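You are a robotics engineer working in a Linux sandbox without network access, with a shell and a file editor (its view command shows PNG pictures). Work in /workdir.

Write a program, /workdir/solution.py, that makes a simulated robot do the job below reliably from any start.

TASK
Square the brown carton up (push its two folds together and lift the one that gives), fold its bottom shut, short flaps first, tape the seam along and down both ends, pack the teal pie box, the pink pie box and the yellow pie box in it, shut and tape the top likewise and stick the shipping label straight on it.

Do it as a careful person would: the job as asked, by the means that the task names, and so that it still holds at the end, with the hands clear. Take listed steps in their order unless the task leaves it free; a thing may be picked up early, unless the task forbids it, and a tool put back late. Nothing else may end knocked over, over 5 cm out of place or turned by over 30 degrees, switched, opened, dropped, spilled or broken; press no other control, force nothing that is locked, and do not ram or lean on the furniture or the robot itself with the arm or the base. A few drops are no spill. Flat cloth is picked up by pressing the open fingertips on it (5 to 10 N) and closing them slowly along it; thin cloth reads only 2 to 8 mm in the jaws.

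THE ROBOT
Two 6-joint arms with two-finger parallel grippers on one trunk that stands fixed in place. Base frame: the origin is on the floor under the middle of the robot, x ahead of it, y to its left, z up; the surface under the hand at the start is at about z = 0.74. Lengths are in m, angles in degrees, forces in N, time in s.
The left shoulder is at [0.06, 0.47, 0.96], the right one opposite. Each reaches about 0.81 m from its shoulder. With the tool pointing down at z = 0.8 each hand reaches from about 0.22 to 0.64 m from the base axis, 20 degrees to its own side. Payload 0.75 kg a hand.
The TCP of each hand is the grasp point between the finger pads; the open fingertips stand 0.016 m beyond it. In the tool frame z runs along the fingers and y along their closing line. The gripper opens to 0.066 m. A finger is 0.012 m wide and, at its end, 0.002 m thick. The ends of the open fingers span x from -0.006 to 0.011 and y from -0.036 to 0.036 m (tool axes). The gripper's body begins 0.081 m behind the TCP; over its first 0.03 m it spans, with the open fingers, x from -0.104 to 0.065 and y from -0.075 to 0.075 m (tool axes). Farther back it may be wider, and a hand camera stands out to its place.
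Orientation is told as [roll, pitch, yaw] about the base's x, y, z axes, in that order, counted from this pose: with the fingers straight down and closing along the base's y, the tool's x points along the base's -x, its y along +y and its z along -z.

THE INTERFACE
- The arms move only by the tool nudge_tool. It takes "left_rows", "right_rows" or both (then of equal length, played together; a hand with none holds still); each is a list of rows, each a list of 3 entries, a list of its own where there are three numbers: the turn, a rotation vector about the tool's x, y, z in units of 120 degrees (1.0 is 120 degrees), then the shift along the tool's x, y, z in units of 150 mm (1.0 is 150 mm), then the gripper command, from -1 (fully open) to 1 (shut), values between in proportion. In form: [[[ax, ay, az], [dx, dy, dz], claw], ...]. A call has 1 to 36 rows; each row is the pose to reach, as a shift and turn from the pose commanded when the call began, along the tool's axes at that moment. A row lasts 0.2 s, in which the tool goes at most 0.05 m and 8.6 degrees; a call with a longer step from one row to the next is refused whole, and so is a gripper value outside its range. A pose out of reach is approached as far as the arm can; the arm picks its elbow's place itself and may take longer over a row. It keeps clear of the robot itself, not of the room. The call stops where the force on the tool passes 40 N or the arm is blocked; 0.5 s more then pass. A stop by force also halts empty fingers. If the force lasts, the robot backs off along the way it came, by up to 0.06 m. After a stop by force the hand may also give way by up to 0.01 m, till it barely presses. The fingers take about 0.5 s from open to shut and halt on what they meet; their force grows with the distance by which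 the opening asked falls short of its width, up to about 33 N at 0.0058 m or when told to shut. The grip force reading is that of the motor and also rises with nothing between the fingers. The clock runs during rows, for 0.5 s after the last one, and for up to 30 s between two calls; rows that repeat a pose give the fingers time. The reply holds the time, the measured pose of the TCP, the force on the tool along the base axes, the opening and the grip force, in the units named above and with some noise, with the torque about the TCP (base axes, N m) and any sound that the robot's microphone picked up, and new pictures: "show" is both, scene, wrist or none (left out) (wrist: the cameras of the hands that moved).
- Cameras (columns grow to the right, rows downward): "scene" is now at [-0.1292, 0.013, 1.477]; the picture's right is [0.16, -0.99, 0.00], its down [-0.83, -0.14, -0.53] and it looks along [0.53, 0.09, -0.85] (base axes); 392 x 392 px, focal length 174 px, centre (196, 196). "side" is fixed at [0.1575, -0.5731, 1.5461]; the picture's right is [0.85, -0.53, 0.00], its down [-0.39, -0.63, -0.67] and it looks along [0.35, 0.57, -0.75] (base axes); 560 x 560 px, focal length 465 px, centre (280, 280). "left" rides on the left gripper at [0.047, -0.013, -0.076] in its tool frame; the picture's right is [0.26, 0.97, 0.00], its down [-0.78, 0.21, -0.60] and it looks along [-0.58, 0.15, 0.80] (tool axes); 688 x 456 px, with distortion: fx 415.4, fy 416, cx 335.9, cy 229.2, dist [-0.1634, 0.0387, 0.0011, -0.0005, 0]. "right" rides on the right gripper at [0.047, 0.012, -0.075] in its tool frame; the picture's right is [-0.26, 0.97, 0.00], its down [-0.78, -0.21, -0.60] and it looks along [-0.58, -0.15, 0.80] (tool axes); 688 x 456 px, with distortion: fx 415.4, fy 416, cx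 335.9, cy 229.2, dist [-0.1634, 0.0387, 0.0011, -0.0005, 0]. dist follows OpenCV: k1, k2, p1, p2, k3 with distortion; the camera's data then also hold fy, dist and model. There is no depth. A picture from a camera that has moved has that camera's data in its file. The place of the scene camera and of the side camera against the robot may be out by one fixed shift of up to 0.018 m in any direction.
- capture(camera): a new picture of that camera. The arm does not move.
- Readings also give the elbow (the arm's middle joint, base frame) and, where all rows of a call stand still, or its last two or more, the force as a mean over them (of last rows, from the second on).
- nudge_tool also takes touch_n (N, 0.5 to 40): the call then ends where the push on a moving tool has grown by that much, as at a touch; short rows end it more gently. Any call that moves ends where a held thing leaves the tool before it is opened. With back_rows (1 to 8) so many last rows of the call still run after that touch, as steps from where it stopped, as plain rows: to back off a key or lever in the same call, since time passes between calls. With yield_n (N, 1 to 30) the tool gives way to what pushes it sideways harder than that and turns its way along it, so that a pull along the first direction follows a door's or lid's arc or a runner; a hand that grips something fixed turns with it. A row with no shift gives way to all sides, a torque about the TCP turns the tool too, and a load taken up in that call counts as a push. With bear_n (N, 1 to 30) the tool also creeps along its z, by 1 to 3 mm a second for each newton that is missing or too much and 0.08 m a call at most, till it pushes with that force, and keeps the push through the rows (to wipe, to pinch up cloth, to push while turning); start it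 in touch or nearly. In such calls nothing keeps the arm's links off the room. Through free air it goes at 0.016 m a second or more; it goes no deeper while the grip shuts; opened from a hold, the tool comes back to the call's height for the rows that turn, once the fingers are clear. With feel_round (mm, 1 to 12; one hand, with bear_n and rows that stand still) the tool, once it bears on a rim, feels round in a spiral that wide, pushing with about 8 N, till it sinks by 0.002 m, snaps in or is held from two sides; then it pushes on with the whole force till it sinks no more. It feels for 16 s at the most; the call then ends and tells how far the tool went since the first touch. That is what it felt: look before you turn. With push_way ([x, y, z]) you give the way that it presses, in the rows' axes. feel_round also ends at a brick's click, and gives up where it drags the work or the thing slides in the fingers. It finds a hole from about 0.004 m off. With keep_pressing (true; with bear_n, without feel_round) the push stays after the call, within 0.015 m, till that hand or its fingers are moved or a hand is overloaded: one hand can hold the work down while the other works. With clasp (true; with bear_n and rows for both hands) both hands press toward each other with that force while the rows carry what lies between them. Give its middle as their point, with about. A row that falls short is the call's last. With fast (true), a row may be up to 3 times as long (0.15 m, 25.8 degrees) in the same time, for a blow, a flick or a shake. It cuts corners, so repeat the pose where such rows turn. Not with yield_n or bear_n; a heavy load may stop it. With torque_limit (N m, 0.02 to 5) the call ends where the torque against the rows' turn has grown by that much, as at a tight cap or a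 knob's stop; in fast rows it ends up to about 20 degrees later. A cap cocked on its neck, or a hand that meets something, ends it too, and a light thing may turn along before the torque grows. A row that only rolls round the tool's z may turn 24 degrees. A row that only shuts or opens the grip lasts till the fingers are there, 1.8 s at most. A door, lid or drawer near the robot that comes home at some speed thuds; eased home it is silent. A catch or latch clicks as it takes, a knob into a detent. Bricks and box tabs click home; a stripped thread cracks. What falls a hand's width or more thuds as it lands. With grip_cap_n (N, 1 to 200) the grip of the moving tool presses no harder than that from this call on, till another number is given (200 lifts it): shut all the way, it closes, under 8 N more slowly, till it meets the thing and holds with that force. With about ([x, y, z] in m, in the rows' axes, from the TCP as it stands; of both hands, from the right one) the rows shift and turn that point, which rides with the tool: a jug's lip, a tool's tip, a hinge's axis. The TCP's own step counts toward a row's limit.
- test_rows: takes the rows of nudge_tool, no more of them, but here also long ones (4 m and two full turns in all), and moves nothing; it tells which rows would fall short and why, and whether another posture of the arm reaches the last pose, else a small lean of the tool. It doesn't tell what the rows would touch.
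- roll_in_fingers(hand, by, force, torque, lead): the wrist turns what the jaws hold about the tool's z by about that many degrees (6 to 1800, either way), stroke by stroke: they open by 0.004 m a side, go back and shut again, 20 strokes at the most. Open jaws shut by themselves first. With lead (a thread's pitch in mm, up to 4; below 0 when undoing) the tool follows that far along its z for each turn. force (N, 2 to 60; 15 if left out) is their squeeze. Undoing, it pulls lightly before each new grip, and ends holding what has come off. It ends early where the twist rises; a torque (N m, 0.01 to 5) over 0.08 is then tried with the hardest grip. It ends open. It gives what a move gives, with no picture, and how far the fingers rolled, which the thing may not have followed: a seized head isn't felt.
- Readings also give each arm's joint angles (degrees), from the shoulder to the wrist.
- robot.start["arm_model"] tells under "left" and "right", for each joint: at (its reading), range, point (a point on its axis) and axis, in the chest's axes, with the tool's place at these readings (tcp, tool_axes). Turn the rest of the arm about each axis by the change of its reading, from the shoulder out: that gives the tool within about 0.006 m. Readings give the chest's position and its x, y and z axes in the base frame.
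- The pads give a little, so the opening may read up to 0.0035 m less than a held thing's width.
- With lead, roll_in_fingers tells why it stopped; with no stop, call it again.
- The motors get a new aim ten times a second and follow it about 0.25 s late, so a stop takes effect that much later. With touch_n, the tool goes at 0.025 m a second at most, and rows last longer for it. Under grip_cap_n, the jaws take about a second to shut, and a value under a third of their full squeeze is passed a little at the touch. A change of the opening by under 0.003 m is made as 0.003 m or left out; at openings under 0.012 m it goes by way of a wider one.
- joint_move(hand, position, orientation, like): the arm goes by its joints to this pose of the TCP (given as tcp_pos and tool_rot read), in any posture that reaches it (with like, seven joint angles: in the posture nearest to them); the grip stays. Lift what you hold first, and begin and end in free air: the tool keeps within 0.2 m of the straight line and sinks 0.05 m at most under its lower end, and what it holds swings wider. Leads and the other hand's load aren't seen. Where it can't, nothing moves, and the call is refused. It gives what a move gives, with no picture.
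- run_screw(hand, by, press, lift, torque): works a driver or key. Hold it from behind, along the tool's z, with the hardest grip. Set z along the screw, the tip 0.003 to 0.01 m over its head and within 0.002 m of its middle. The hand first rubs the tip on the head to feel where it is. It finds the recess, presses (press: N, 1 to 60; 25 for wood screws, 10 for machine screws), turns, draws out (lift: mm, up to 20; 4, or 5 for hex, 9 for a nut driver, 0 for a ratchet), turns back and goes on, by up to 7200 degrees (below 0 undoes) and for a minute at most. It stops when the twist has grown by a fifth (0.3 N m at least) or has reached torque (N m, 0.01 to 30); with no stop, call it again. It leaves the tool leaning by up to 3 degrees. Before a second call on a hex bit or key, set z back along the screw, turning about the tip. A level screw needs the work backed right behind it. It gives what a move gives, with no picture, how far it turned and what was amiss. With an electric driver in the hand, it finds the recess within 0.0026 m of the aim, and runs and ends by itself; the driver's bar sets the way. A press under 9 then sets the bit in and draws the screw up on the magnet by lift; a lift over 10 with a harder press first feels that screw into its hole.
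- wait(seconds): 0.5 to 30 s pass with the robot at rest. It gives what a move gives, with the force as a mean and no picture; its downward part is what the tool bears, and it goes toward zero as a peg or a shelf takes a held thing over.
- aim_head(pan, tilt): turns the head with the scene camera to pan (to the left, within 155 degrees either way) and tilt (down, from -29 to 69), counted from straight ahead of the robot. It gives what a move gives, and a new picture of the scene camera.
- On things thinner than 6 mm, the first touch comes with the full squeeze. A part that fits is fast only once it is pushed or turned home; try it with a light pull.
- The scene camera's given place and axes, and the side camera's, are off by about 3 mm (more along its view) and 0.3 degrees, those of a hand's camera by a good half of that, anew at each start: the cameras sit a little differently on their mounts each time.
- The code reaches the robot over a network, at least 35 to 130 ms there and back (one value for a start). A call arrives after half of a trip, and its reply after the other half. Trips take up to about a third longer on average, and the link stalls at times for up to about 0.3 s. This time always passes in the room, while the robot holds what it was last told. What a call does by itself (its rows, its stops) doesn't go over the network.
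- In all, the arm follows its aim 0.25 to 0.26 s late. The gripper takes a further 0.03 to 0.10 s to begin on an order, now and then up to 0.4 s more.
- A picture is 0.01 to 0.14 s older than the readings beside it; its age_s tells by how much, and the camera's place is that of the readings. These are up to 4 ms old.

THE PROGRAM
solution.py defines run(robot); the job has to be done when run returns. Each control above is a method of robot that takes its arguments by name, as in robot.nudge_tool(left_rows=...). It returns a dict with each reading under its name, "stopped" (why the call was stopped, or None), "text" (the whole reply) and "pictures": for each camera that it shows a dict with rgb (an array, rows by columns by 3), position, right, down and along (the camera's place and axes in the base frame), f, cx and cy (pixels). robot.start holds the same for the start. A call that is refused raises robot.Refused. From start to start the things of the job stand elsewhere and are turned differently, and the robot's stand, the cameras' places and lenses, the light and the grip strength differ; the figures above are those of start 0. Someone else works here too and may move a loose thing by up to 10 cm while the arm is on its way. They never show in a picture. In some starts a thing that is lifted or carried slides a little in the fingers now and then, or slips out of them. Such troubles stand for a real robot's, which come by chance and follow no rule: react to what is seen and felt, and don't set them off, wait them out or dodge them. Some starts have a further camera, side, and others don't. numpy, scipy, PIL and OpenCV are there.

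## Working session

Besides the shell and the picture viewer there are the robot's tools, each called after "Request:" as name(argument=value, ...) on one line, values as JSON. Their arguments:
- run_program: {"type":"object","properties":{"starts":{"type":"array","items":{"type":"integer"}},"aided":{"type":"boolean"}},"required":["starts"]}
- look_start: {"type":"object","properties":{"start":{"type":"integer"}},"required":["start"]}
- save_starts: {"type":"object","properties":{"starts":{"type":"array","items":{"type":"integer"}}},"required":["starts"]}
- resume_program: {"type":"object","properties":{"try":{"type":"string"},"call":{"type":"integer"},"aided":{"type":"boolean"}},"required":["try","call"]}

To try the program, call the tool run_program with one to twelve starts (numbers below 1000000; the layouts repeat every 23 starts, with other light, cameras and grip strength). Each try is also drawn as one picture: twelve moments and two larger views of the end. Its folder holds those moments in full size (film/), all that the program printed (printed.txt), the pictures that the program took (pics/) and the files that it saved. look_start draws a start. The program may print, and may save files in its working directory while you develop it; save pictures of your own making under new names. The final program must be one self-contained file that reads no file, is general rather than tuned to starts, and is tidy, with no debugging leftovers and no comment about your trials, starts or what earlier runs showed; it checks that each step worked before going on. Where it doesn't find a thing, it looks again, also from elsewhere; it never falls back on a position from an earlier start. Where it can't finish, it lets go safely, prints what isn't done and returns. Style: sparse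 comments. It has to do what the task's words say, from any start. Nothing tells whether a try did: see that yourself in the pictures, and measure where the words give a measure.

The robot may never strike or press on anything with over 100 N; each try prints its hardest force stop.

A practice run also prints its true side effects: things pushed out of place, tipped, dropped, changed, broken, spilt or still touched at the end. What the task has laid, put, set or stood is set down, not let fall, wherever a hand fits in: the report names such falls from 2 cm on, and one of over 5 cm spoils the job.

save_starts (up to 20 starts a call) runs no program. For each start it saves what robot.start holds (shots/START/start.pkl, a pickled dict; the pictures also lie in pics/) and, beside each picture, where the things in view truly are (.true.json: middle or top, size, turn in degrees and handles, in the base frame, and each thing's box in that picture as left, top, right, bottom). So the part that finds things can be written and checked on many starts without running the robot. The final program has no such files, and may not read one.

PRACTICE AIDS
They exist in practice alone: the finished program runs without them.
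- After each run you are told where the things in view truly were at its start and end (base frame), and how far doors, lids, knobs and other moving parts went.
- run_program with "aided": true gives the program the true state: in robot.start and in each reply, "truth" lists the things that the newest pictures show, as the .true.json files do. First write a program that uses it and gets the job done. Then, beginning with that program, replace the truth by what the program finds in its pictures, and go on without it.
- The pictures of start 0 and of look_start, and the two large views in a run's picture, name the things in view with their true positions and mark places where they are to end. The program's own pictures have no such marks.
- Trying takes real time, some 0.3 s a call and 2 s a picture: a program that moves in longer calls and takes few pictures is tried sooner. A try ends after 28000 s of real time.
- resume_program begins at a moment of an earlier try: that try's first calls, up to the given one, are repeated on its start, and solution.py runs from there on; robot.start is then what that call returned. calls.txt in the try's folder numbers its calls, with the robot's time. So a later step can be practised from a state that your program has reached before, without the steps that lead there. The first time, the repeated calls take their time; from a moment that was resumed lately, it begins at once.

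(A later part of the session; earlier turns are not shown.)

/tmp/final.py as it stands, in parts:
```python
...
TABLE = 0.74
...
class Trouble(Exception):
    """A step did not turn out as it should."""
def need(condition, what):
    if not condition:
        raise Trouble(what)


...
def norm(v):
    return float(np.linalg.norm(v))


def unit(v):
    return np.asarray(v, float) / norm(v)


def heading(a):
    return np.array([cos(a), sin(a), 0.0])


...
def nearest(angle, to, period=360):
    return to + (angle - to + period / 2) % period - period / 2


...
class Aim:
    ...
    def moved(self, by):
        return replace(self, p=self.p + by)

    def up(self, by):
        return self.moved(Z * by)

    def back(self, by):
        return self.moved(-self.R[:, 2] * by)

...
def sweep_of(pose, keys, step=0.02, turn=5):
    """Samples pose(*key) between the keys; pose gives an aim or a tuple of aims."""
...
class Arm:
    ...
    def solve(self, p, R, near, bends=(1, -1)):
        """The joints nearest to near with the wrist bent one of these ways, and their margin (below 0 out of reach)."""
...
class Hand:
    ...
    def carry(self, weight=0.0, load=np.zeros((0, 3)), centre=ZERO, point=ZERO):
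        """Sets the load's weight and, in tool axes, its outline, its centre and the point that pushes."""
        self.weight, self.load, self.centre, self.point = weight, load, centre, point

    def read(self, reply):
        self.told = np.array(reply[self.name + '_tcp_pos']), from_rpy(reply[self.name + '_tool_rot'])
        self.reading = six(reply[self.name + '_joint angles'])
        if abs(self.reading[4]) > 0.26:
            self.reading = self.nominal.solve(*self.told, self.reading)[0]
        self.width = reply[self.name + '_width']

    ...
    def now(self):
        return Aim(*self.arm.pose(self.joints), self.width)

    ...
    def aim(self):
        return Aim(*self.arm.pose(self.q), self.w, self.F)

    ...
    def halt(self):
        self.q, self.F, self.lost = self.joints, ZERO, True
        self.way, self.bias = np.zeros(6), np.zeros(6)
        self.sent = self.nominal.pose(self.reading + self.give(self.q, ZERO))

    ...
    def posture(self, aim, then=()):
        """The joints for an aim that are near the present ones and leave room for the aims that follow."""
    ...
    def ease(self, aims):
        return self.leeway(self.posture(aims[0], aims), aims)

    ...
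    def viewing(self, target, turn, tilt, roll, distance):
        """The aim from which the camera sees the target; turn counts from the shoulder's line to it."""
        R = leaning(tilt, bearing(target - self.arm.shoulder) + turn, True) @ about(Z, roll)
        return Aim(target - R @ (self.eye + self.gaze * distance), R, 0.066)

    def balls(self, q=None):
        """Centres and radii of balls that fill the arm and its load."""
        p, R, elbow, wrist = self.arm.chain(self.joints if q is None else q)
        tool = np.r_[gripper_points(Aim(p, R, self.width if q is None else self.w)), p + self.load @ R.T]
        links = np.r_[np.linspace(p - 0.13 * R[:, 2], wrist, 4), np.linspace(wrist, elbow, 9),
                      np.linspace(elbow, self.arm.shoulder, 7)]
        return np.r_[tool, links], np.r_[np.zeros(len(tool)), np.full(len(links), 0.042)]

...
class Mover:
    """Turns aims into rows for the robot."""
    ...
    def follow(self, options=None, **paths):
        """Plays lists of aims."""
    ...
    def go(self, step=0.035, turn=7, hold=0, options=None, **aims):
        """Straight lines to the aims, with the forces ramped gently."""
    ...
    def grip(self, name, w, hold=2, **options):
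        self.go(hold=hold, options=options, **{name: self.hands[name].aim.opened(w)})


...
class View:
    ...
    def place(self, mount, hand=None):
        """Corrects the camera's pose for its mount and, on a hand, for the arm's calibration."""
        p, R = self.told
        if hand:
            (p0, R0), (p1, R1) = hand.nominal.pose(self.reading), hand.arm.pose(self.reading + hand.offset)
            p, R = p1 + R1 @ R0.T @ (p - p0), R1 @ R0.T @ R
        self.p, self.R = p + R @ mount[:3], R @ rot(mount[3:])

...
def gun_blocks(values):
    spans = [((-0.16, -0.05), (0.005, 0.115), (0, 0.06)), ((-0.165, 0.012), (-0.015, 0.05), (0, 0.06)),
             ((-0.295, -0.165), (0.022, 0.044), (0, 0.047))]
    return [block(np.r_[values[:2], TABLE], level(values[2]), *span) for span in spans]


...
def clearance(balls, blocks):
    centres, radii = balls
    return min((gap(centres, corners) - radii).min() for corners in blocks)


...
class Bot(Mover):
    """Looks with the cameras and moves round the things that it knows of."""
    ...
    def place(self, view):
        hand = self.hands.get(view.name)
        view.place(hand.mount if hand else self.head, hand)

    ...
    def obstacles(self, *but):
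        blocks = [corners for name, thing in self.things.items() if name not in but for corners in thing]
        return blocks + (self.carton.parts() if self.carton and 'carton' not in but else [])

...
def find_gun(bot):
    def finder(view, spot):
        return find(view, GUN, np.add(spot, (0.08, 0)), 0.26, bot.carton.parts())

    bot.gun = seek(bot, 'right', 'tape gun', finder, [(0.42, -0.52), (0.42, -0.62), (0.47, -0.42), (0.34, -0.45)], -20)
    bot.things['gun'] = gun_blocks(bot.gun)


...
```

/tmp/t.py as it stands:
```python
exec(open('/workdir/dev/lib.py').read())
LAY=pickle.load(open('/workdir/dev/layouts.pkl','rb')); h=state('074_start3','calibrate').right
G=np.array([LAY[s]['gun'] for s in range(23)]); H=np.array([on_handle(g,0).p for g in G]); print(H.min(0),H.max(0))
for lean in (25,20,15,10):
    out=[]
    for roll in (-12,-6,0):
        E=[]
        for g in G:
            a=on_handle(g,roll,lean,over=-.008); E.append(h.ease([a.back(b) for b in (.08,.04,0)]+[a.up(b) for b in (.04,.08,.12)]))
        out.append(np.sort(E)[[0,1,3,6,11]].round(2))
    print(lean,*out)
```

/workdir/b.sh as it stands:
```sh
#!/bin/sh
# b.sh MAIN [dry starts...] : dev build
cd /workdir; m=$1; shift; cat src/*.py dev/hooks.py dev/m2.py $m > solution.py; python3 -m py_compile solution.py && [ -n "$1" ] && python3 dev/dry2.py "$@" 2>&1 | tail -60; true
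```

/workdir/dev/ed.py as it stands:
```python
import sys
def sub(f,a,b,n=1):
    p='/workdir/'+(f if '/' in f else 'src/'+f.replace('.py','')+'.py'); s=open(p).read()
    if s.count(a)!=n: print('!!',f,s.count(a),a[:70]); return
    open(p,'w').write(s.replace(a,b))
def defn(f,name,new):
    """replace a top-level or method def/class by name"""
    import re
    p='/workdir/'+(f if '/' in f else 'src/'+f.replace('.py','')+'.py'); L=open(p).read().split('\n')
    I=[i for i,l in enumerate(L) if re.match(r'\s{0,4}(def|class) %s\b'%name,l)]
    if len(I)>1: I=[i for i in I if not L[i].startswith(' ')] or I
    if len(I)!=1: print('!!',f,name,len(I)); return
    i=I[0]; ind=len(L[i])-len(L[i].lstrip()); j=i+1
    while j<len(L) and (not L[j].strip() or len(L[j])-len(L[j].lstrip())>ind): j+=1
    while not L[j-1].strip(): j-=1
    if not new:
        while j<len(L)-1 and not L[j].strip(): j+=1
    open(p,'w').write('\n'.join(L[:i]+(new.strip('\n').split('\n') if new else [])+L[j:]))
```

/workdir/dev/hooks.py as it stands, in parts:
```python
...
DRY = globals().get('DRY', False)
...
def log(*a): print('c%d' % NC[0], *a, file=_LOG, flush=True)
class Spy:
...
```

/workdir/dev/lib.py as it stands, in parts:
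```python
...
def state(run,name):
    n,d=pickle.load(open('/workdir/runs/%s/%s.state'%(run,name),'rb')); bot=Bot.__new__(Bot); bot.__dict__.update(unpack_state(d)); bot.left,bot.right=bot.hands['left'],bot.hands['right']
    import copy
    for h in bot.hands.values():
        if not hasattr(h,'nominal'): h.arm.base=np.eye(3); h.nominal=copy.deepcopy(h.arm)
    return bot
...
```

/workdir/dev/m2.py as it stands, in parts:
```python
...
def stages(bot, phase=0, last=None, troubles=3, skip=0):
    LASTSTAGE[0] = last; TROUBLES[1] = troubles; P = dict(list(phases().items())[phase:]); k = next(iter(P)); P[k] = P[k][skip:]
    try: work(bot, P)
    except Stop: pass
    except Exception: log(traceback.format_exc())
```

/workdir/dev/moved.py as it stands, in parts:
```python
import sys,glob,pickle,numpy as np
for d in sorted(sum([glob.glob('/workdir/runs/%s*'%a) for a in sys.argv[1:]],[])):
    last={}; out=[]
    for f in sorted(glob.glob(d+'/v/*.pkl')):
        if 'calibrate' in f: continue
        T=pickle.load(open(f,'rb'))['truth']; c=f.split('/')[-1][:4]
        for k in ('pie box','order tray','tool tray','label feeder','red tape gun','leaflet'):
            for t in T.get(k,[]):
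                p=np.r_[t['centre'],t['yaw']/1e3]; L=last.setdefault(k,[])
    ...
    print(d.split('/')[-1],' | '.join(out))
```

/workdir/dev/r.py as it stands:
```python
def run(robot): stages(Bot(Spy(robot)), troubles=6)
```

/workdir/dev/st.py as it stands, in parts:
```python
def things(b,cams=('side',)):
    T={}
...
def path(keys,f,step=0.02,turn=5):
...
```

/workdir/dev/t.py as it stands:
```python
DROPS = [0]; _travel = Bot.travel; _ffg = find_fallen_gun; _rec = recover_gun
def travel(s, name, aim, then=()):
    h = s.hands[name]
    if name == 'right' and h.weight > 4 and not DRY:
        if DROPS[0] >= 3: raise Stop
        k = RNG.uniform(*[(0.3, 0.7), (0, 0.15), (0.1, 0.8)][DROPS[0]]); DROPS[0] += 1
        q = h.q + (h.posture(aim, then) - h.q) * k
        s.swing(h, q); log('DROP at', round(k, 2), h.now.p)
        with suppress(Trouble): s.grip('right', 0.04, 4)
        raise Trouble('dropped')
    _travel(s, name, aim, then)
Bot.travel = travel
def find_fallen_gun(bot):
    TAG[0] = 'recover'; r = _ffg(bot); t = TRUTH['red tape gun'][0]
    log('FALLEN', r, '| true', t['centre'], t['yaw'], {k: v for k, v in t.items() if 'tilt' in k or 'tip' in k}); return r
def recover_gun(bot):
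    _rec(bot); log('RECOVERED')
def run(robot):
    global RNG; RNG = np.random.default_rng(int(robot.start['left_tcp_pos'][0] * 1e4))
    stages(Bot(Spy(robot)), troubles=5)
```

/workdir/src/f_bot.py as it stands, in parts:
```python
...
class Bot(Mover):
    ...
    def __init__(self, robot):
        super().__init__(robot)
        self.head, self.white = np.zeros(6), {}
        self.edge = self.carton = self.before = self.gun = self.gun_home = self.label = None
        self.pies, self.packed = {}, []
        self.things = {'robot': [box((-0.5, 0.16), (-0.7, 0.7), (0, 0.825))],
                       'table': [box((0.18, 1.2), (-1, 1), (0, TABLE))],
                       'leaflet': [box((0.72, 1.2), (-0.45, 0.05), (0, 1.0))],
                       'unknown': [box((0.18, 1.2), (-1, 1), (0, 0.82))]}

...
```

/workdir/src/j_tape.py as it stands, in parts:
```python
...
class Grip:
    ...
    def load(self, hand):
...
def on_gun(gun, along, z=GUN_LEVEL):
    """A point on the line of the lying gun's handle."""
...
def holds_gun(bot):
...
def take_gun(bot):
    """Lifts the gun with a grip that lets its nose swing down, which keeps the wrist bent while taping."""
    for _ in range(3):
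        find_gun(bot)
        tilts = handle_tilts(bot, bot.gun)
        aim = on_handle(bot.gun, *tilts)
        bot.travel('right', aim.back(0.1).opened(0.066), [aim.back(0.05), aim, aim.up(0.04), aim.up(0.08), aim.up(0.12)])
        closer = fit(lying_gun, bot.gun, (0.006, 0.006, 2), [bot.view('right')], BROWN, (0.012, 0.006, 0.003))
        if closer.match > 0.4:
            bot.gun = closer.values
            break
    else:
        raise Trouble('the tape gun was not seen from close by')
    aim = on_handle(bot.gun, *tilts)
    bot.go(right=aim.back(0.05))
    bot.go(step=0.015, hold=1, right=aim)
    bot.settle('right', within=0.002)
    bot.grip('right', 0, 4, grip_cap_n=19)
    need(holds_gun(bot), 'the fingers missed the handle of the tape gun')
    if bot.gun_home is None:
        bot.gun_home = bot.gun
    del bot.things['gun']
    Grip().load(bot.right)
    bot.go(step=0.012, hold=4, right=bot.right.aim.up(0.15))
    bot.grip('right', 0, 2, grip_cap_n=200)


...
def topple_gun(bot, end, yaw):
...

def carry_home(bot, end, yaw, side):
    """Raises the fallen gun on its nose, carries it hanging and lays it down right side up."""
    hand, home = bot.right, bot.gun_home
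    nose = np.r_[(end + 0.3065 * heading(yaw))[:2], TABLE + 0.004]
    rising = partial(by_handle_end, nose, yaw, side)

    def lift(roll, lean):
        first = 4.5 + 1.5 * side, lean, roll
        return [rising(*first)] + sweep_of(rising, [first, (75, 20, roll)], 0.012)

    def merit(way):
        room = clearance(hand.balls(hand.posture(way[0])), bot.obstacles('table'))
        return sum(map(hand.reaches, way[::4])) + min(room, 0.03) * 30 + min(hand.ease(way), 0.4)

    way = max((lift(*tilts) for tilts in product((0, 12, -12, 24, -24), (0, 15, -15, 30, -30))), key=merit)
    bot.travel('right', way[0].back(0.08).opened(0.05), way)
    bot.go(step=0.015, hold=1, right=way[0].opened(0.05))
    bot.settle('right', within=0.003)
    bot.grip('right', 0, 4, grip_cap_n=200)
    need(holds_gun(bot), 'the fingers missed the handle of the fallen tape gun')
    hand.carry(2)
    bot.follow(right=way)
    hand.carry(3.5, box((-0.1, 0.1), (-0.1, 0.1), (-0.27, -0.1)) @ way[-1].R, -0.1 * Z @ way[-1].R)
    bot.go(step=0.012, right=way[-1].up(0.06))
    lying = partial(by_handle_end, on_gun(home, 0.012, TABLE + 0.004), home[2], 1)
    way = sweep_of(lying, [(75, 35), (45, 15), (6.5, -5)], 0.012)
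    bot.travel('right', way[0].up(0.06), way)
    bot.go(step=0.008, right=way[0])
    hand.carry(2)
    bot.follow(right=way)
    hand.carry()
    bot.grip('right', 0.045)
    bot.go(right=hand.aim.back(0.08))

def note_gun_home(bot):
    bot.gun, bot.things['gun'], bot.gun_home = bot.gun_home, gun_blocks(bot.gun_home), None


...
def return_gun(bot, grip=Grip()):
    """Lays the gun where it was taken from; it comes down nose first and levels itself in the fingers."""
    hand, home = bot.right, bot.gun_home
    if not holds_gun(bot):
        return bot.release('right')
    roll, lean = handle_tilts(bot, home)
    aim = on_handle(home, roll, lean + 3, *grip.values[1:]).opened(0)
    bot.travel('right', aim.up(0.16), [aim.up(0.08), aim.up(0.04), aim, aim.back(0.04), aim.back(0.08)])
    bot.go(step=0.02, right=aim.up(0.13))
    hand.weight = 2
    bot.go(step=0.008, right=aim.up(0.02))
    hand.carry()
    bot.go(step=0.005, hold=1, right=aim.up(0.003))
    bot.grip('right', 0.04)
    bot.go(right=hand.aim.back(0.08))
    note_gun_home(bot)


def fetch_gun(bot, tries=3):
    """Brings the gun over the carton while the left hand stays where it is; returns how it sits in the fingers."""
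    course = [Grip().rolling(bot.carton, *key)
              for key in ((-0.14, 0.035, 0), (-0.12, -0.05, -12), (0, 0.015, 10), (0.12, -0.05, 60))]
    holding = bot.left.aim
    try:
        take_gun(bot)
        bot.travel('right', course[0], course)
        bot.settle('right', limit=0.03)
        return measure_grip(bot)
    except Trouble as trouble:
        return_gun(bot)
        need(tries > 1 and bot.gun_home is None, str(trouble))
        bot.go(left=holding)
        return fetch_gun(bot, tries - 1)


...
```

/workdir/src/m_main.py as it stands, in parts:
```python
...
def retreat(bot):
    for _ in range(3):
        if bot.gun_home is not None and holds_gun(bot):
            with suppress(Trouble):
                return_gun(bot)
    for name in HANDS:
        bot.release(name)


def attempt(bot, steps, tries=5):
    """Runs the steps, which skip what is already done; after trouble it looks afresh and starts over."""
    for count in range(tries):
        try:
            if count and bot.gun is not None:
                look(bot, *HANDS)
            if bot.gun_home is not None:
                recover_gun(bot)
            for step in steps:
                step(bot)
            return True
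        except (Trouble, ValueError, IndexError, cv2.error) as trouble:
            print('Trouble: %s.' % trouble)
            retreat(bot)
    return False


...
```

```bash
cd /workdir && for s in 22 4 17; do echo == $s; grep -E "DROP|FALLEN|RECOVERED|TROUBLE|STOP|find label" runs/090_start$s/log.txt | cut -c1-170; done; cat > /tmp/a.py <<'E'
import pickle,glob,os,numpy as np,sys
for r in sys.argv[1:]:
    last={}
    for f in sorted(glob.glob('/workdir/runs/%s/v/*.pkl'%r)):
        T=pickle.load(open(f,'rb'))['truth']
        for k in ('label feeder','tool tray','order tray','red tape gun'):
            if k in T:
                c=np.array(T[k][0]['centre'])
                if k=='red tape gun' and c[2]>.8: continue
                if k in last and abs(c-last[k]).max()>.004 and int(os.path.basename(f)[:4])>57: print(r,os.path.basename(f),k,last[k].round(3),c.round(3),round(T[k][0]['yaw']))
                last[k]=c
E
python3 /tmp/a.py 090_start4 090_start17 090_start22; cp /tmp/a.py dev/moved.py
```

```text
== 22
c57 find label 558 164 0.24 | err -3 1 -0.05
c264 DROP at 0.48 [ 0.5532 -0.3593  1.0392]
c265 GUN TROUBLE dropped
c265 TROUBLE shut_tape dropped [2116, 2038]
c279 FALLEN (array([ 0.4177, -0.5101,  0.773 ]), 100.55552768707277, np.int64(-1)) | true [ 0.4064 -0.3561  0.769 ] 100.29930227383903 {'tilt': 179}
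c289 STOP stopped in row 27 (right hand): the force on the tool passed its limit at 40 N (the readings are from after the stop); the commanded pose is now the measured on
c289 TROUBLE recover a move was stopped: stopped in row 27 (right hand): the force on the tool passed its limit at 40 N (the readin [2670, 2002, 1983]
c291 GUN TROUBLE a move was stopped: stopped in row 27 (right hand): the force on the tool passed its limit at 40 N (
c296 STOP stopped in row 5 (right hand): the force on the tool passed its limit at 48 N (the readings are from after the stop); the commanded pose is now the measured one
c296 GUN TROUBLE a move was stopped: stopped in row 27 (right hand): the force on the tool passed its limit at 40 N (
c301 STOP stopped in row 5 (right hand): the force on the tool passed its limit at 50 N (the readings are from after the stop); the commanded pose is now the measured one
c301 GUN TROUBLE a move was stopped: stopped in row 27 (right hand): the force on the tool passed its limit at 40 N (
c306 STOP stopped in row 5 (right hand): the force on the tool passed its limit at 42 N (the readings are from after the stop); the commanded pose is now the measured one
c309 STOP stopped in row 17 (right hand): the held thing left the tool; the commanded pose is now the measured one
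c309 TROUBLE recover a move was stopped: stopped in row 17 (right hand): the held thing left the tool; the commanded pose is now th [2596, 1305, 1052, 2664, 1111]
c324 FALLEN (array([ 0.4173, -0.2004,  0.773 ]), -60.123264312744155, np.int64(1)) | true [ 0.5092 -0.3235  0.769 ] -60.70069772616097 {'tilt': 0}
c338 FALLEN (array([ 0.358 , -0.4873,  0.773 ]), -0.211242675781265, np.int64(1)) | true [ 0.509  -0.4695  0.769 ] 0.2993022738390323 {'tilt': 0}
c338 RECOVERED
c399 DROP at 0.13 [ 0.5017 -0.4582  0.9572]
c400 GUN TROUBLE dropped
c400 TROUBLE shut_tape dropped [2116, 2038]
c415 FALLEN (array([ 0.3946, -0.5852,  0.773 ]), 34.883193969726584, np.int64(1)) | true [ 0.5091 -0.4835  0.769 ] 34.29930227383903 {'tilt': 0}
c430 FALLEN (array([ 0.3623, -0.489 ,  0.773 ]), -0.8085556030273477, np.int64(1)) | true [ 0.514  -0.4725  0.769 ] -0.7006977261609677 {'tilt': 0}
c430 RECOVERED
c472 DROP at 0.69 [ 0.5683 -0.2909  1.0851]
c473 GUN TROUBLE dropped
c473 TROUBLE shut_tape dropped [2116, 2038]
== 4
c57 find label 568 51 18 | err -2 2 -1
c270 DROP at 0.67 [ 0.5503 -0.3106  1.066 ]
c271 GUN TROUBLE dropped
c271 TROUBLE shut_tape dropped [2116, 2038]
c287 FALLEN (array([ 0.6945, -0.1814,  0.773 ]), -104.23371124267582, np.int64(-1)) | true [ 0.6449 -0.3224  0.767 ] -106.06760889625265 {'tilt': 176}
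c296 STOP stopped in row 4 (right hand): the force on the tool passed its limit at 40 N (the readings are from after the stop); the commanded pose is now the measured one
c296 TROUBLE recover a move was stopped: stopped in row 4 (right hand): the force on the tool passed its limit at 40 N (the reading [2670, 2002, 1980, 2664, 1111]
c298 GUN TROUBLE a move was stopped: stopped in row 4 (right hand): the force on the tool passed its limit at 40 N (t
c350 GUN TROUBLE the tape gun was not found
c359 GUN TROUBLE the tape gun was not found
c368 GUN TROUBLE the tape gun was not found
c368 TROUBLE shut_tape the tape gun was not found [2116, 2040, 2040, 2038]
c415 GUN TROUBLE the tape gun was not found
c424 GUN TROUBLE the tape gun was not found
c433 GUN TROUBLE the tape gun was not found
c433 TROUBLE shut_tape the tape gun was not found [2116, 2040, 2040, 2038]
c480 GUN TROUBLE the tape gun was not found
c489 GUN TROUBLE the tape gun was not found
c498 GUN TROUBLE the tape gun was not found
c498 TROUBLE shut_tape the tape gun was not found [2116, 2040, 2040, 2038]
== 17
c57 find label 561 69 -0.73 | err -2 1 -0.17
c259 DROP at 0.44 [ 0.5369 -0.3879  1.0126]
c260 GUN TROUBLE dropped
c260 TROUBLE shut_tape dropped [2116, 2038]
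c300 TROUBLE recover the fallen tape gun was not found [2670, 1997, 2667, 1924]
c338 TROUBLE recover the fallen tape gun was not found [2670, 1997, 2667, 1924]
c376 TROUBLE recover the fallen tape gun was not found [2670, 1997, 2667, 1924]
c414 TROUBLE recover the fallen tape gun was not found [2670, 1997, 2667, 1924]
090_start4 0287_recover_right.pkl red tape gun [ 0.467 -0.5    0.773] [ 0.645 -0.322  0.767] -106
090_start17 0288_recover_right.pkl red tape gun [ 0.496 -0.501  0.773] [ 0.57  -0.15   0.769] -101
090_start22 0277_recover_right.pkl red tape gun [ 0.5   -0.468  0.773] [ 0.406 -0.356  0.769] 100
090_start22 0320_recover_right.pkl tool tray [ 0.501 -0.468  0.745] [ 0.35  -0.552  0.745] -132
090_start22 0338_recover_right.pkl red tape gun [ 0.406 -0.356  0.769] [ 0.509 -0.47   0.769] 0
090_start22 0413_recover_right.pkl red tape gun [ 0.509 -0.47   0.769] [ 0.509 -0.484  0.769] 34
090_start22 0430_recover_right.pkl red tape gun [ 0.509 -0.484  0.769] [ 0.514 -0.472  0.769] -1
```

```bash
cd /workdir && awk '$1>=286 && $1<=290' runs/090_start22/moves.txt | cut -c1-150; awk '$1>=292 && $1<=297' runs/090_start4/moves.txt | cut -c1-150; cat > /tmp/a.py <<'E'
exec(open('/workdir/dev/lib.py').read())
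for r,end,yaw,side in (('090_start22',np.array([ 0.4177, -0.5101,  0.773 ]), 100.5,-1),('090_start4',np.array([ 0.6945, -0.1814,  0.773 ]), -104.2,-1),('090_start22',np.array([ 0.36, -0.49,  0.773 ]), 5,-1)):
    bot=state(r,'bring_to_work'); hand=bot.right; bot.things.pop('gun'); hand.q=hand.posture(hand.viewing(end,0,-20,0,.44))
    nose = np.r_[(end + 0.3065 * heading(yaw))[:2], TABLE + 0.004]
    rising = partial(by_handle_end, nose, yaw, side)
    def lift(roll, lean):
        first = 4.5 + 1.5 * side, lean, roll
        return [rising(*first)] + sweep_of(rising, [first, (75, 20, roll)], 0.012)
    def merit(way):
        room = clearance(hand.balls(hand.posture(way[0])), bot.obstacles('table'))
        return sum(map(hand.reaches, way[::4])) + min(room, 0.03) * 30 + min(hand.ease(way), 0.4)
    t = max(product((0, 12, -12, 24, -24), (0, 15, -15, 30, -30)), key=lambda t:merit(lift(*t))); way=lift(*t)
    q=hand.posture(way[0],way); print(r,t,len(way),hand.ease(way),np.degrees(q).round())
    for a in way: q=hand.arm.solve(a.p,a.R,q)[0]
    print(np.degrees(q).round(),way[-1].p,bot.room(hand,q))
E
python3 /tmp/a.py
```

```text
286 [2664, 1111, 447] r [0.5546, -0.4902, 1.1203] F[-5.5, -0.1, -6.0] w0.0217 q-3,4,80,3,61,-1
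287 [2664, 1111, 447] r [0.577, -0.4913, 1.0583] F[0.3, 0.6, 0.1] w0.0217 q-3,9,86,3,51,-1
288 [1981] r [0.5786, -0.4919, 1.0003] F[1.3, 0.6, 3.1] w0.0217 q-3,11,94,3,40,-2
289 [2002, 1983] r [0.3975, -0.4883, 0.7954] F[1.1, 0.2, 4.5] w0.0217 q-4,19,121,1,43,-0
292 [2002, 1971, 475] r [0.6814, -0.2217, 0.7644] F[-4.8, -2.4, 30.6] w0.0498 q18,60,57,25,31,-90
293 [478] r [0.6817, -0.2207, 0.7649] F[-13.7, -4.7, 29.6] w0.0311 q18,60,57,25,31,-91
294 [2002, 1975] r [0.6316, -0.4176, 1.0009] F[20.3, 5.6, -2.2] w0.0218 q16,40,48,-33,84,-60
295 [1977] r [0.6304, -0.419, 1.0666] F[-16.2, -5.0, -8.7] w0.0218 q16,44,27,-34,98,-67
296 [2664, 1111, 447] r [0.6118, -0.4132, 1.0622] F[-10.6, -3.0, -9.4] w0.0218 q17,41,33,-34,100,-67
090_start22 (0, 0) 27 0.9293205941916334 [  1.  25. 121.  -0.  34.  80.]
[ 21.   0. 104.  21.  73.  95.] [ 0.3742 -0.2754  0.9971] 0.0786663117718627
090_start4 (24, -30) 27 0.7429938066203523 [ 17.  61.  57.  29.  30. -86.]
[ 15.  40.  47. -29.  83. -55.] [ 0.6359 -0.4128  0.9971] 0.04441664703410472
090_start22 (24, 0) 27 0.21100124504424667 [-15.  30. 117.  32.  47. 135.]
[-10.  26.  71.  29.  71. 163.] [ 0.5978 -0.4692  0.9971] 0.093
```

```bash
cd /workdir && python3 - <<'E'
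exec(open('/workdir/dev/ed.py').read())
sub('j_tape','''    if bot.gun_home is None:
        bot.gun_home = bot.gun
    del bot.things['gun']
''','''    if bot.gun_home is None or norm(on_gun(bot.gun, -0.1445) - on_gun(bot.gun_home, -0.1445)) > 0.035:
        bot.gun_home = bot.gun
    bot.lay_gun_back = return_gun
    del bot.things['gun']
''')
sub('j_tape','''def carry_home(bot, end, yaw, side):
    """Raises the fallen gun on its nose, carries it hanging and lays it down right side up."""
    hand, home = bot.right, bot.gun_home
''','''def hoist_gun(bot, end, yaw, side):
    """Raises the fallen gun on its nose until it hangs from the end of its handle."""
    hand = bot.right
''')
sub('j_tape','''    hand.carry(2)
    bot.follow(right=way)
    hand.carry(3.5,''','''    bot.lay_gun_back = lower_gun
    hand.carry(2)
    bot.follow(right=way)
    hand.carry(3.5,''')
sub('j_tape','''    bot.go(step=0.012, right=way[-1].up(0.06))
''','''    bot.go(step=0.012, right=way[-1].up(0.06).moved(0.03 * unit(hand.arm.shoulder - way[-1].p)))


def lower_gun(bot):
    """Lays the hanging gun down in its place, right side up."""
    hand, home = bot.right, bot.gun_home
''')
sub('j_tape','''    bot.follow(right=way)
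    hand.carry()
    bot.grip('right', 0.045)''','''    bot.follow(right=way[:-4])
    with suppress(Trouble):
        bot.follow(right=way[-4:])
    hand.carry()
    bot.grip('right', 0.045)''')
defn('j_tape','note_gun_home','''def gun_is_home(bot, middle, yaw):
    home = bot.gun_home
    if abs(nearest(yaw - home[2], 0)) > 15 or norm(middle - on_gun(home, -0.1445)) > 0.03:
        return False
    bot.things['gun'], bot.lay_gun_back = gun_blocks(home), None
    return True


def check_gun(bot):
    find_gun(bot)
    need(gun_is_home(bot, on_gun(bot.gun, -0.1445), bot.gun[2]), 'the tape gun is not back in its place')
''')
defn('j_tape','recover_gun','''def recover_gun(bot):
    """Lays a gun that has slipped out of the fingers back in its place."""
    with suppress(Trouble):
        return check_gun(bot)
    bot.things.pop('gun', None)
    for _ in range(4):
        end, yaw, side = find_fallen_gun(bot)
        if side == 1 and gun_is_home(bot, end + 0.15 * heading(yaw), yaw):
            return
        if side:
            hoist_gun(bot, end, yaw, side)
            lower_gun(bot)
        else:
            topple_gun(bot, end, yaw)
    raise Trouble('the fallen tape gun could not be laid back')
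''')
sub('j_tape','''    bot.go(step=0.005, hold=1, right=aim.up(0.003))
    bot.grip('right', 0.04)
    bot.go(right=hand.aim.back(0.08))
    note_gun_home(bot)
''','''    with suppress(Trouble):
        bot.go(step=0.005, hold=1, right=aim.up(0.003))
    bot.grip('right', 0.04)
    bot.go(right=hand.aim.back(0.08))
    bot.things['gun'] = gun_blocks(home)
    check_gun(bot)
''')
sub('j_tape',"need(tries > 1 and bot.gun_home is None, str(trouble))","need(tries > 1 and not bot.lay_gun_back, str(trouble))")
sub('m_main',"""        if bot.gun_home is not None and holds_gun(bot):
            with suppress(Trouble):
                return_gun(bot)""","""        if bot.lay_gun_back and holds_gun(bot):
            with suppress(Trouble):
                bot.lay_gun_back(bot)""")
sub('m_main',"            if bot.gun_home is not None:\n","            if bot.lay_gun_back:\n")
sub('f_bot',"""self.gun = self.gun_home = self.label = None
""","""self.gun = self.gun_home = self.label = None
        self.lay_gun_back = None  # while the tape gun is out of its place: the step that suits the hold on it
""")
s=open('/workdir/dev/t.py').read().replace('_travel','_trav2').replace("[(0.3, 0.7), (0, 0.15), (0.1, 0.8)]","[(0, 0.05), (0, 0.15), (0.1, 0.4)]"); open('/workdir/dev/t.py','w').write(s)
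E
grep -n "gun_home" src/*.py | cut -c1-140; export OMP_NUM_THREADS=1; ./b.sh dev/r.py 4 1 | cut -c1-420; awk '$1>=563 && $1<=566' runs/085_start22/moves.txt | cut -c1-140; awk '$1>=431 && $1<=434' runs/088_start45/moves.txt | cut -c1-140;  awk '$1>=577 && $1<=580' runs/080_start6/moves.txt | cut -c1-140; python3 dev/moved.py 085_start22 $(ls runs | grep "^089") | cut -c1-150
```

```text
src/f_bot.py:30:        self.edge = self.carton = self.before = self.gun = self.gun_home = self.label = None
src/j_tape.py:71:    if bot.gun_home is None or norm(on_gun(bot.gun, -0.1445) - on_gun(bot.gun_home, -0.1445)) > 0.035:
src/j_tape.py:72:        bot.gun_home = bot.gun
src/j_tape.py:139:    way = heading(nearest(yaw + 90, bearing(on_gun(bot.gun_home, -0.1) - roll), 180))
src/j_tape.py:176:    hand, home = bot.right, bot.gun_home
src/j_tape.py:191:    home = bot.gun_home
src/j_tape.py:222:    hand, home = bot.right, bot.gun_home
The carton is packed, taped and labelled.
4 c642 T/calibrati:1157 relbow 24 | calibrati:1158 relbow 24 | T/calibrati:1161 relbow 28 | T/look:1306 lelbow 29 | T/hold_flap:1755 lelbow 25 | hold_flap:1756 lelbow 31 | take_gun:1878 r:gun -11 | take_pie:2284 l:teal -16 l:pink -16 l:yellow -16 | pack_pie:2323 lelbow 26 | pack_pie:2325 lelbow 30 | pack_pie:2334 lelbow 30 | take_gun:1878b r:gun -11 | take_labe:2404 l:feeder -6 | take_labe:2406 l:feeder -2 | T/lay_la
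The carton is packed, taped and labelled.
1 c651 T/calibrati:1157 lelbow 22 | calibrati:1158 lelbow 22 | T/calibrati:1161 lelbow 28 | T/look:1306 lelbow 30 | T/hold_flap:1755 lelbow 25 | hold_flap:1756 lelbow 31 | take_gun:1878 r:gun -11 | take_pie:2284 l:teal -16 l:pink -16 l:yellow -16 | take_gun:1878b r:gun -11 | take_labe:2404 l:feeder -6 | take_labe:2406 l:feeder -2 | T/press_lab:2419 relbow 32
563 [478] r [0.455, -0.4931, 0.7742] F[-6.0, -0.1, 6.5] w0.0238 q-11,23,129,71,16,108
564 [1844] r [0.4567, -0.4899, 0.9289] F[2.2, 0.4, -10.6] w0.0217 q-11,-0,122,27,37,157
565 [478] r [0.4569, -0.49, 0.9302] F[4.0, -0.4, -9.9] w0.0217 q-11,-0,122,27,37,158
566 [1884, 1084, 447] r [0.5213, -0.4004, 1.0054] F[-1.9, 0.7, -2.2] w0.0000 q0,5,100,26,50,89
431 [2262, 2228, 475] l [0.4262, 0.2027, 0.7836] F[8.9, -5.5, -4.3] w0.0661 q34,37,90,4,57,-149
432 [478] l [0.4267, 0.2034, 0.7839] F[9.3, -6.2, 0.6] w0.0473 q34,37,90,4,57,-149
433 [2264] l [0.4276, 0.2046, 0.8275] F[-1.6, 0.6, 0.1] w0.0276 q34,32,90,4,62,-148
434 [2284] l [0.4253, 0.2058, 0.8276] F[-0.9, 0.4, -0.1] w0.0091 q34,32,90,4,63,-148
577 [2143] l [0.5391, 0.2143, 0.9593] F[0.4, -0.9, -3.5] w0.0452 q24,38,52,10,87,-73
579 [2145, 1080, 443] l [0.5389, 0.2145, 0.9671] F[-3.0, 0.8, 1.0] w0.0302 q24,38,52,10,87,-73
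580 [2162] l [0.5387, 0.2144, 0.9729] F[-8.5, 4.5, -2.5] w0.0122 q24,39,49,10,90,-73
085_start22 0594_shut_tape2_scene.pkl tool tray [ 0.501 -0.467  0.745] [ 0.5   -0.471  0.745] -90
085_start22 0594_shut_tape2_scene.pkl red tape gun [ 0.5   -0.468  0.773] [ 0.406 -0.318  0.767] 23
089_start24 0316_shut_tape_right.pkl red tape gun [ 0.545 -0.495  0.773] [ 0.553 -0.494  0.773] 10
089_start24 0622_shut_tape2_right.pkl red tape gun [ 0.553 -0.494  0.773] [ 0.565 -0.491  0.773] 10
089_start28 0314_shut_tape_right.pkl red tape gun [ 0.527 -0.476  0.773] [ 0.53  -0.486  0.773] -13
089_start28 0650_shut_tape2_scene.pkl tool tray [ 0.528 -0.477  0.745] [ 0.525 -0.482  0.745] -101
089_start28 0654_shut_tape2_right.pkl red tape gun [ 0.53  -0.486  0.773] [ 0.539 -0.496  0.773] -14
089_start31 0357_shut_tape_right.pkl red tape gun [ 0.483 -0.477  0.773] [ 0.481 -0.486  0.773] -15
089_start31 0689_shut_tape2_right.pkl tool tray [ 0.484 -0.477  0.745] [ 0.481 -0.482  0.745] -105
089_start31 0689_shut_tape2_right.pkl red tape gun [ 0.481 -0.486  0.773] [ 0.485 -0.494  0.773] -18
089_start37 0648_shut_tape2_right.pkl red tape gun [ 0.475 -0.513  0.773] [ 0.484 -0.512  0.773] 14
089_start40 0363_shut_tape_right.pkl red tape gun [ 0.496 -0.502  0.773] [ 0.498 -0.513  0.773] -23
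089_start40 0695_shut_tape2_right.pkl tool tray [ 0.497 -0.502  0.745] [ 0.494 -0.506  0.745] -112
089_start40 0695_shut_tape2_right.pkl red tape gun [ 0.498 -0.513  0.773] [ 0.504 -0.524  0.773] -24
089_start42 0069_square_up_scene.pkl order tray [0.46  0.18  0.745] [0.46  0.189 0.745] -94
089_start50 0310_shut_tape_right.pkl red tape gun [ 0.468 -0.501  0.773] [ 0.469 -0.51   0.773] -22
089_start50 0636_shut_tape2_right.pkl red tape gun [ 0.469 -0.51   0.773] [ 0.47  -0.516  0.775] -23
089_start53 0307_shut_tape_right.pkl red tape gun [ 0.492 -0.498  0.773] [ 0.495 -0.508  0.773] -22
089_start53 0615_shut_tape2_right.pkl tool tray [ 0.492 -0.499  0.745] [ 0.489 -0.503  0.745] -111
089_start53 0615_shut_tape2_right.pkl red tape gun [ 0.495 -0.508  0.773] [ 0.495 -0.518  0.773] -23
```

```bash
cd /workdir && cat > dev/p.py <<'E'
PLAN = dict(row=None, n=0, drops=0, guns=0); _send2 = Mover.send; _take2 = take_pie; _ffg = find_fallen_gun; _rec = recover_gun; _tg2 = take_gun; _att = attempt
def take_pie(bot, colour):
    r = _take2(bot, colour); PLAN['n'] += 1
    if MODE == 'pie' and PLAN['n'] % 3: PLAN['row'] = int(RNG.integers(5, 26))
    return r
def take_gun(bot):
    _tg2(bot)
    if MODE == 'gun':
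        PLAN['guns'] += 1; PLAN['row'] = int(RNG.integers(1, 14))
        if PLAN['guns'] > 4: raise Stop
def send(s, rows, options):
    name = 'left' if MODE == 'pie' else 'right'
    if PLAN['row'] is None or name not in rows[0] or DRY: return _send2(s, rows, options)
    if PLAN['row'] >= len(rows): PLAN['row'] -= len(rows); return _send2(s, rows, options)
    k = PLAN['row']; PLAN['row'] = None; w = 0.054 if MODE == 'pie' else 0.036
    rows = rows[:k] + [{name: (*r[name][:2], w)} for r in (rows[k:k + 2] + rows[-1:])[:2]]
    with suppress(Trouble): _send2(s, rows, options)
    with suppress(Trouble): _send2(s, [{name: (*s.hands[name].sent, 0)}] * 2, {})
    for h in s.hands.values(): h.halt()
    log('DROP', s.hands[name].now.p); raise Trouble('dropped')
Mover.send = send
_look2 = look
def look(bot, *a, **k):
    try: return _look2(bot, *a, **k)
    finally:
        if MODE == 'pie' and TROUBLES[0] > PLAN['drops'] and PLAN['n']: PLAN['drops'] = TROUBLES[0]; log('PIES', ['%s y%.0f t%d' % ((t['centre'] * 1e3).astype(int), t['yaw'], t['tilt']) for t in TRUTH['pie box']])
def find_fallen_gun(bot):
    TAG[0] = 'recover'; r = None
    try: r = _ffg(bot); return r
    finally: t = TRUTH['red tape gun'][0]; log('FALLEN', r and (r[0], round(r[1]), int(r[2])), '| true', t['centre'], round(t['yaw']), t['tilt'])
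def recover_gun(bot):
    _rec(bot); log('RECOVERED')
def attempt(bot, steps): return _att(bot, steps, 12)
def run(robot):
    global RNG, MODE; seed = int(robot.start['left_tcp_pos'][0] * 1e4); RNG = np.random.default_rng(seed); MODE = 'pie'
    stages(Bot(Spy(robot)), last='pack_pies', troubles=10)
E
./b.sh dev/p.py 1 | cut -c1-100
```

```text
1 c434 T/calibrati:1157 lelbow 22 | calibrati:1158 lelbow 22 | T/calibrati:1161 lelbow 28 | T/look:1
```

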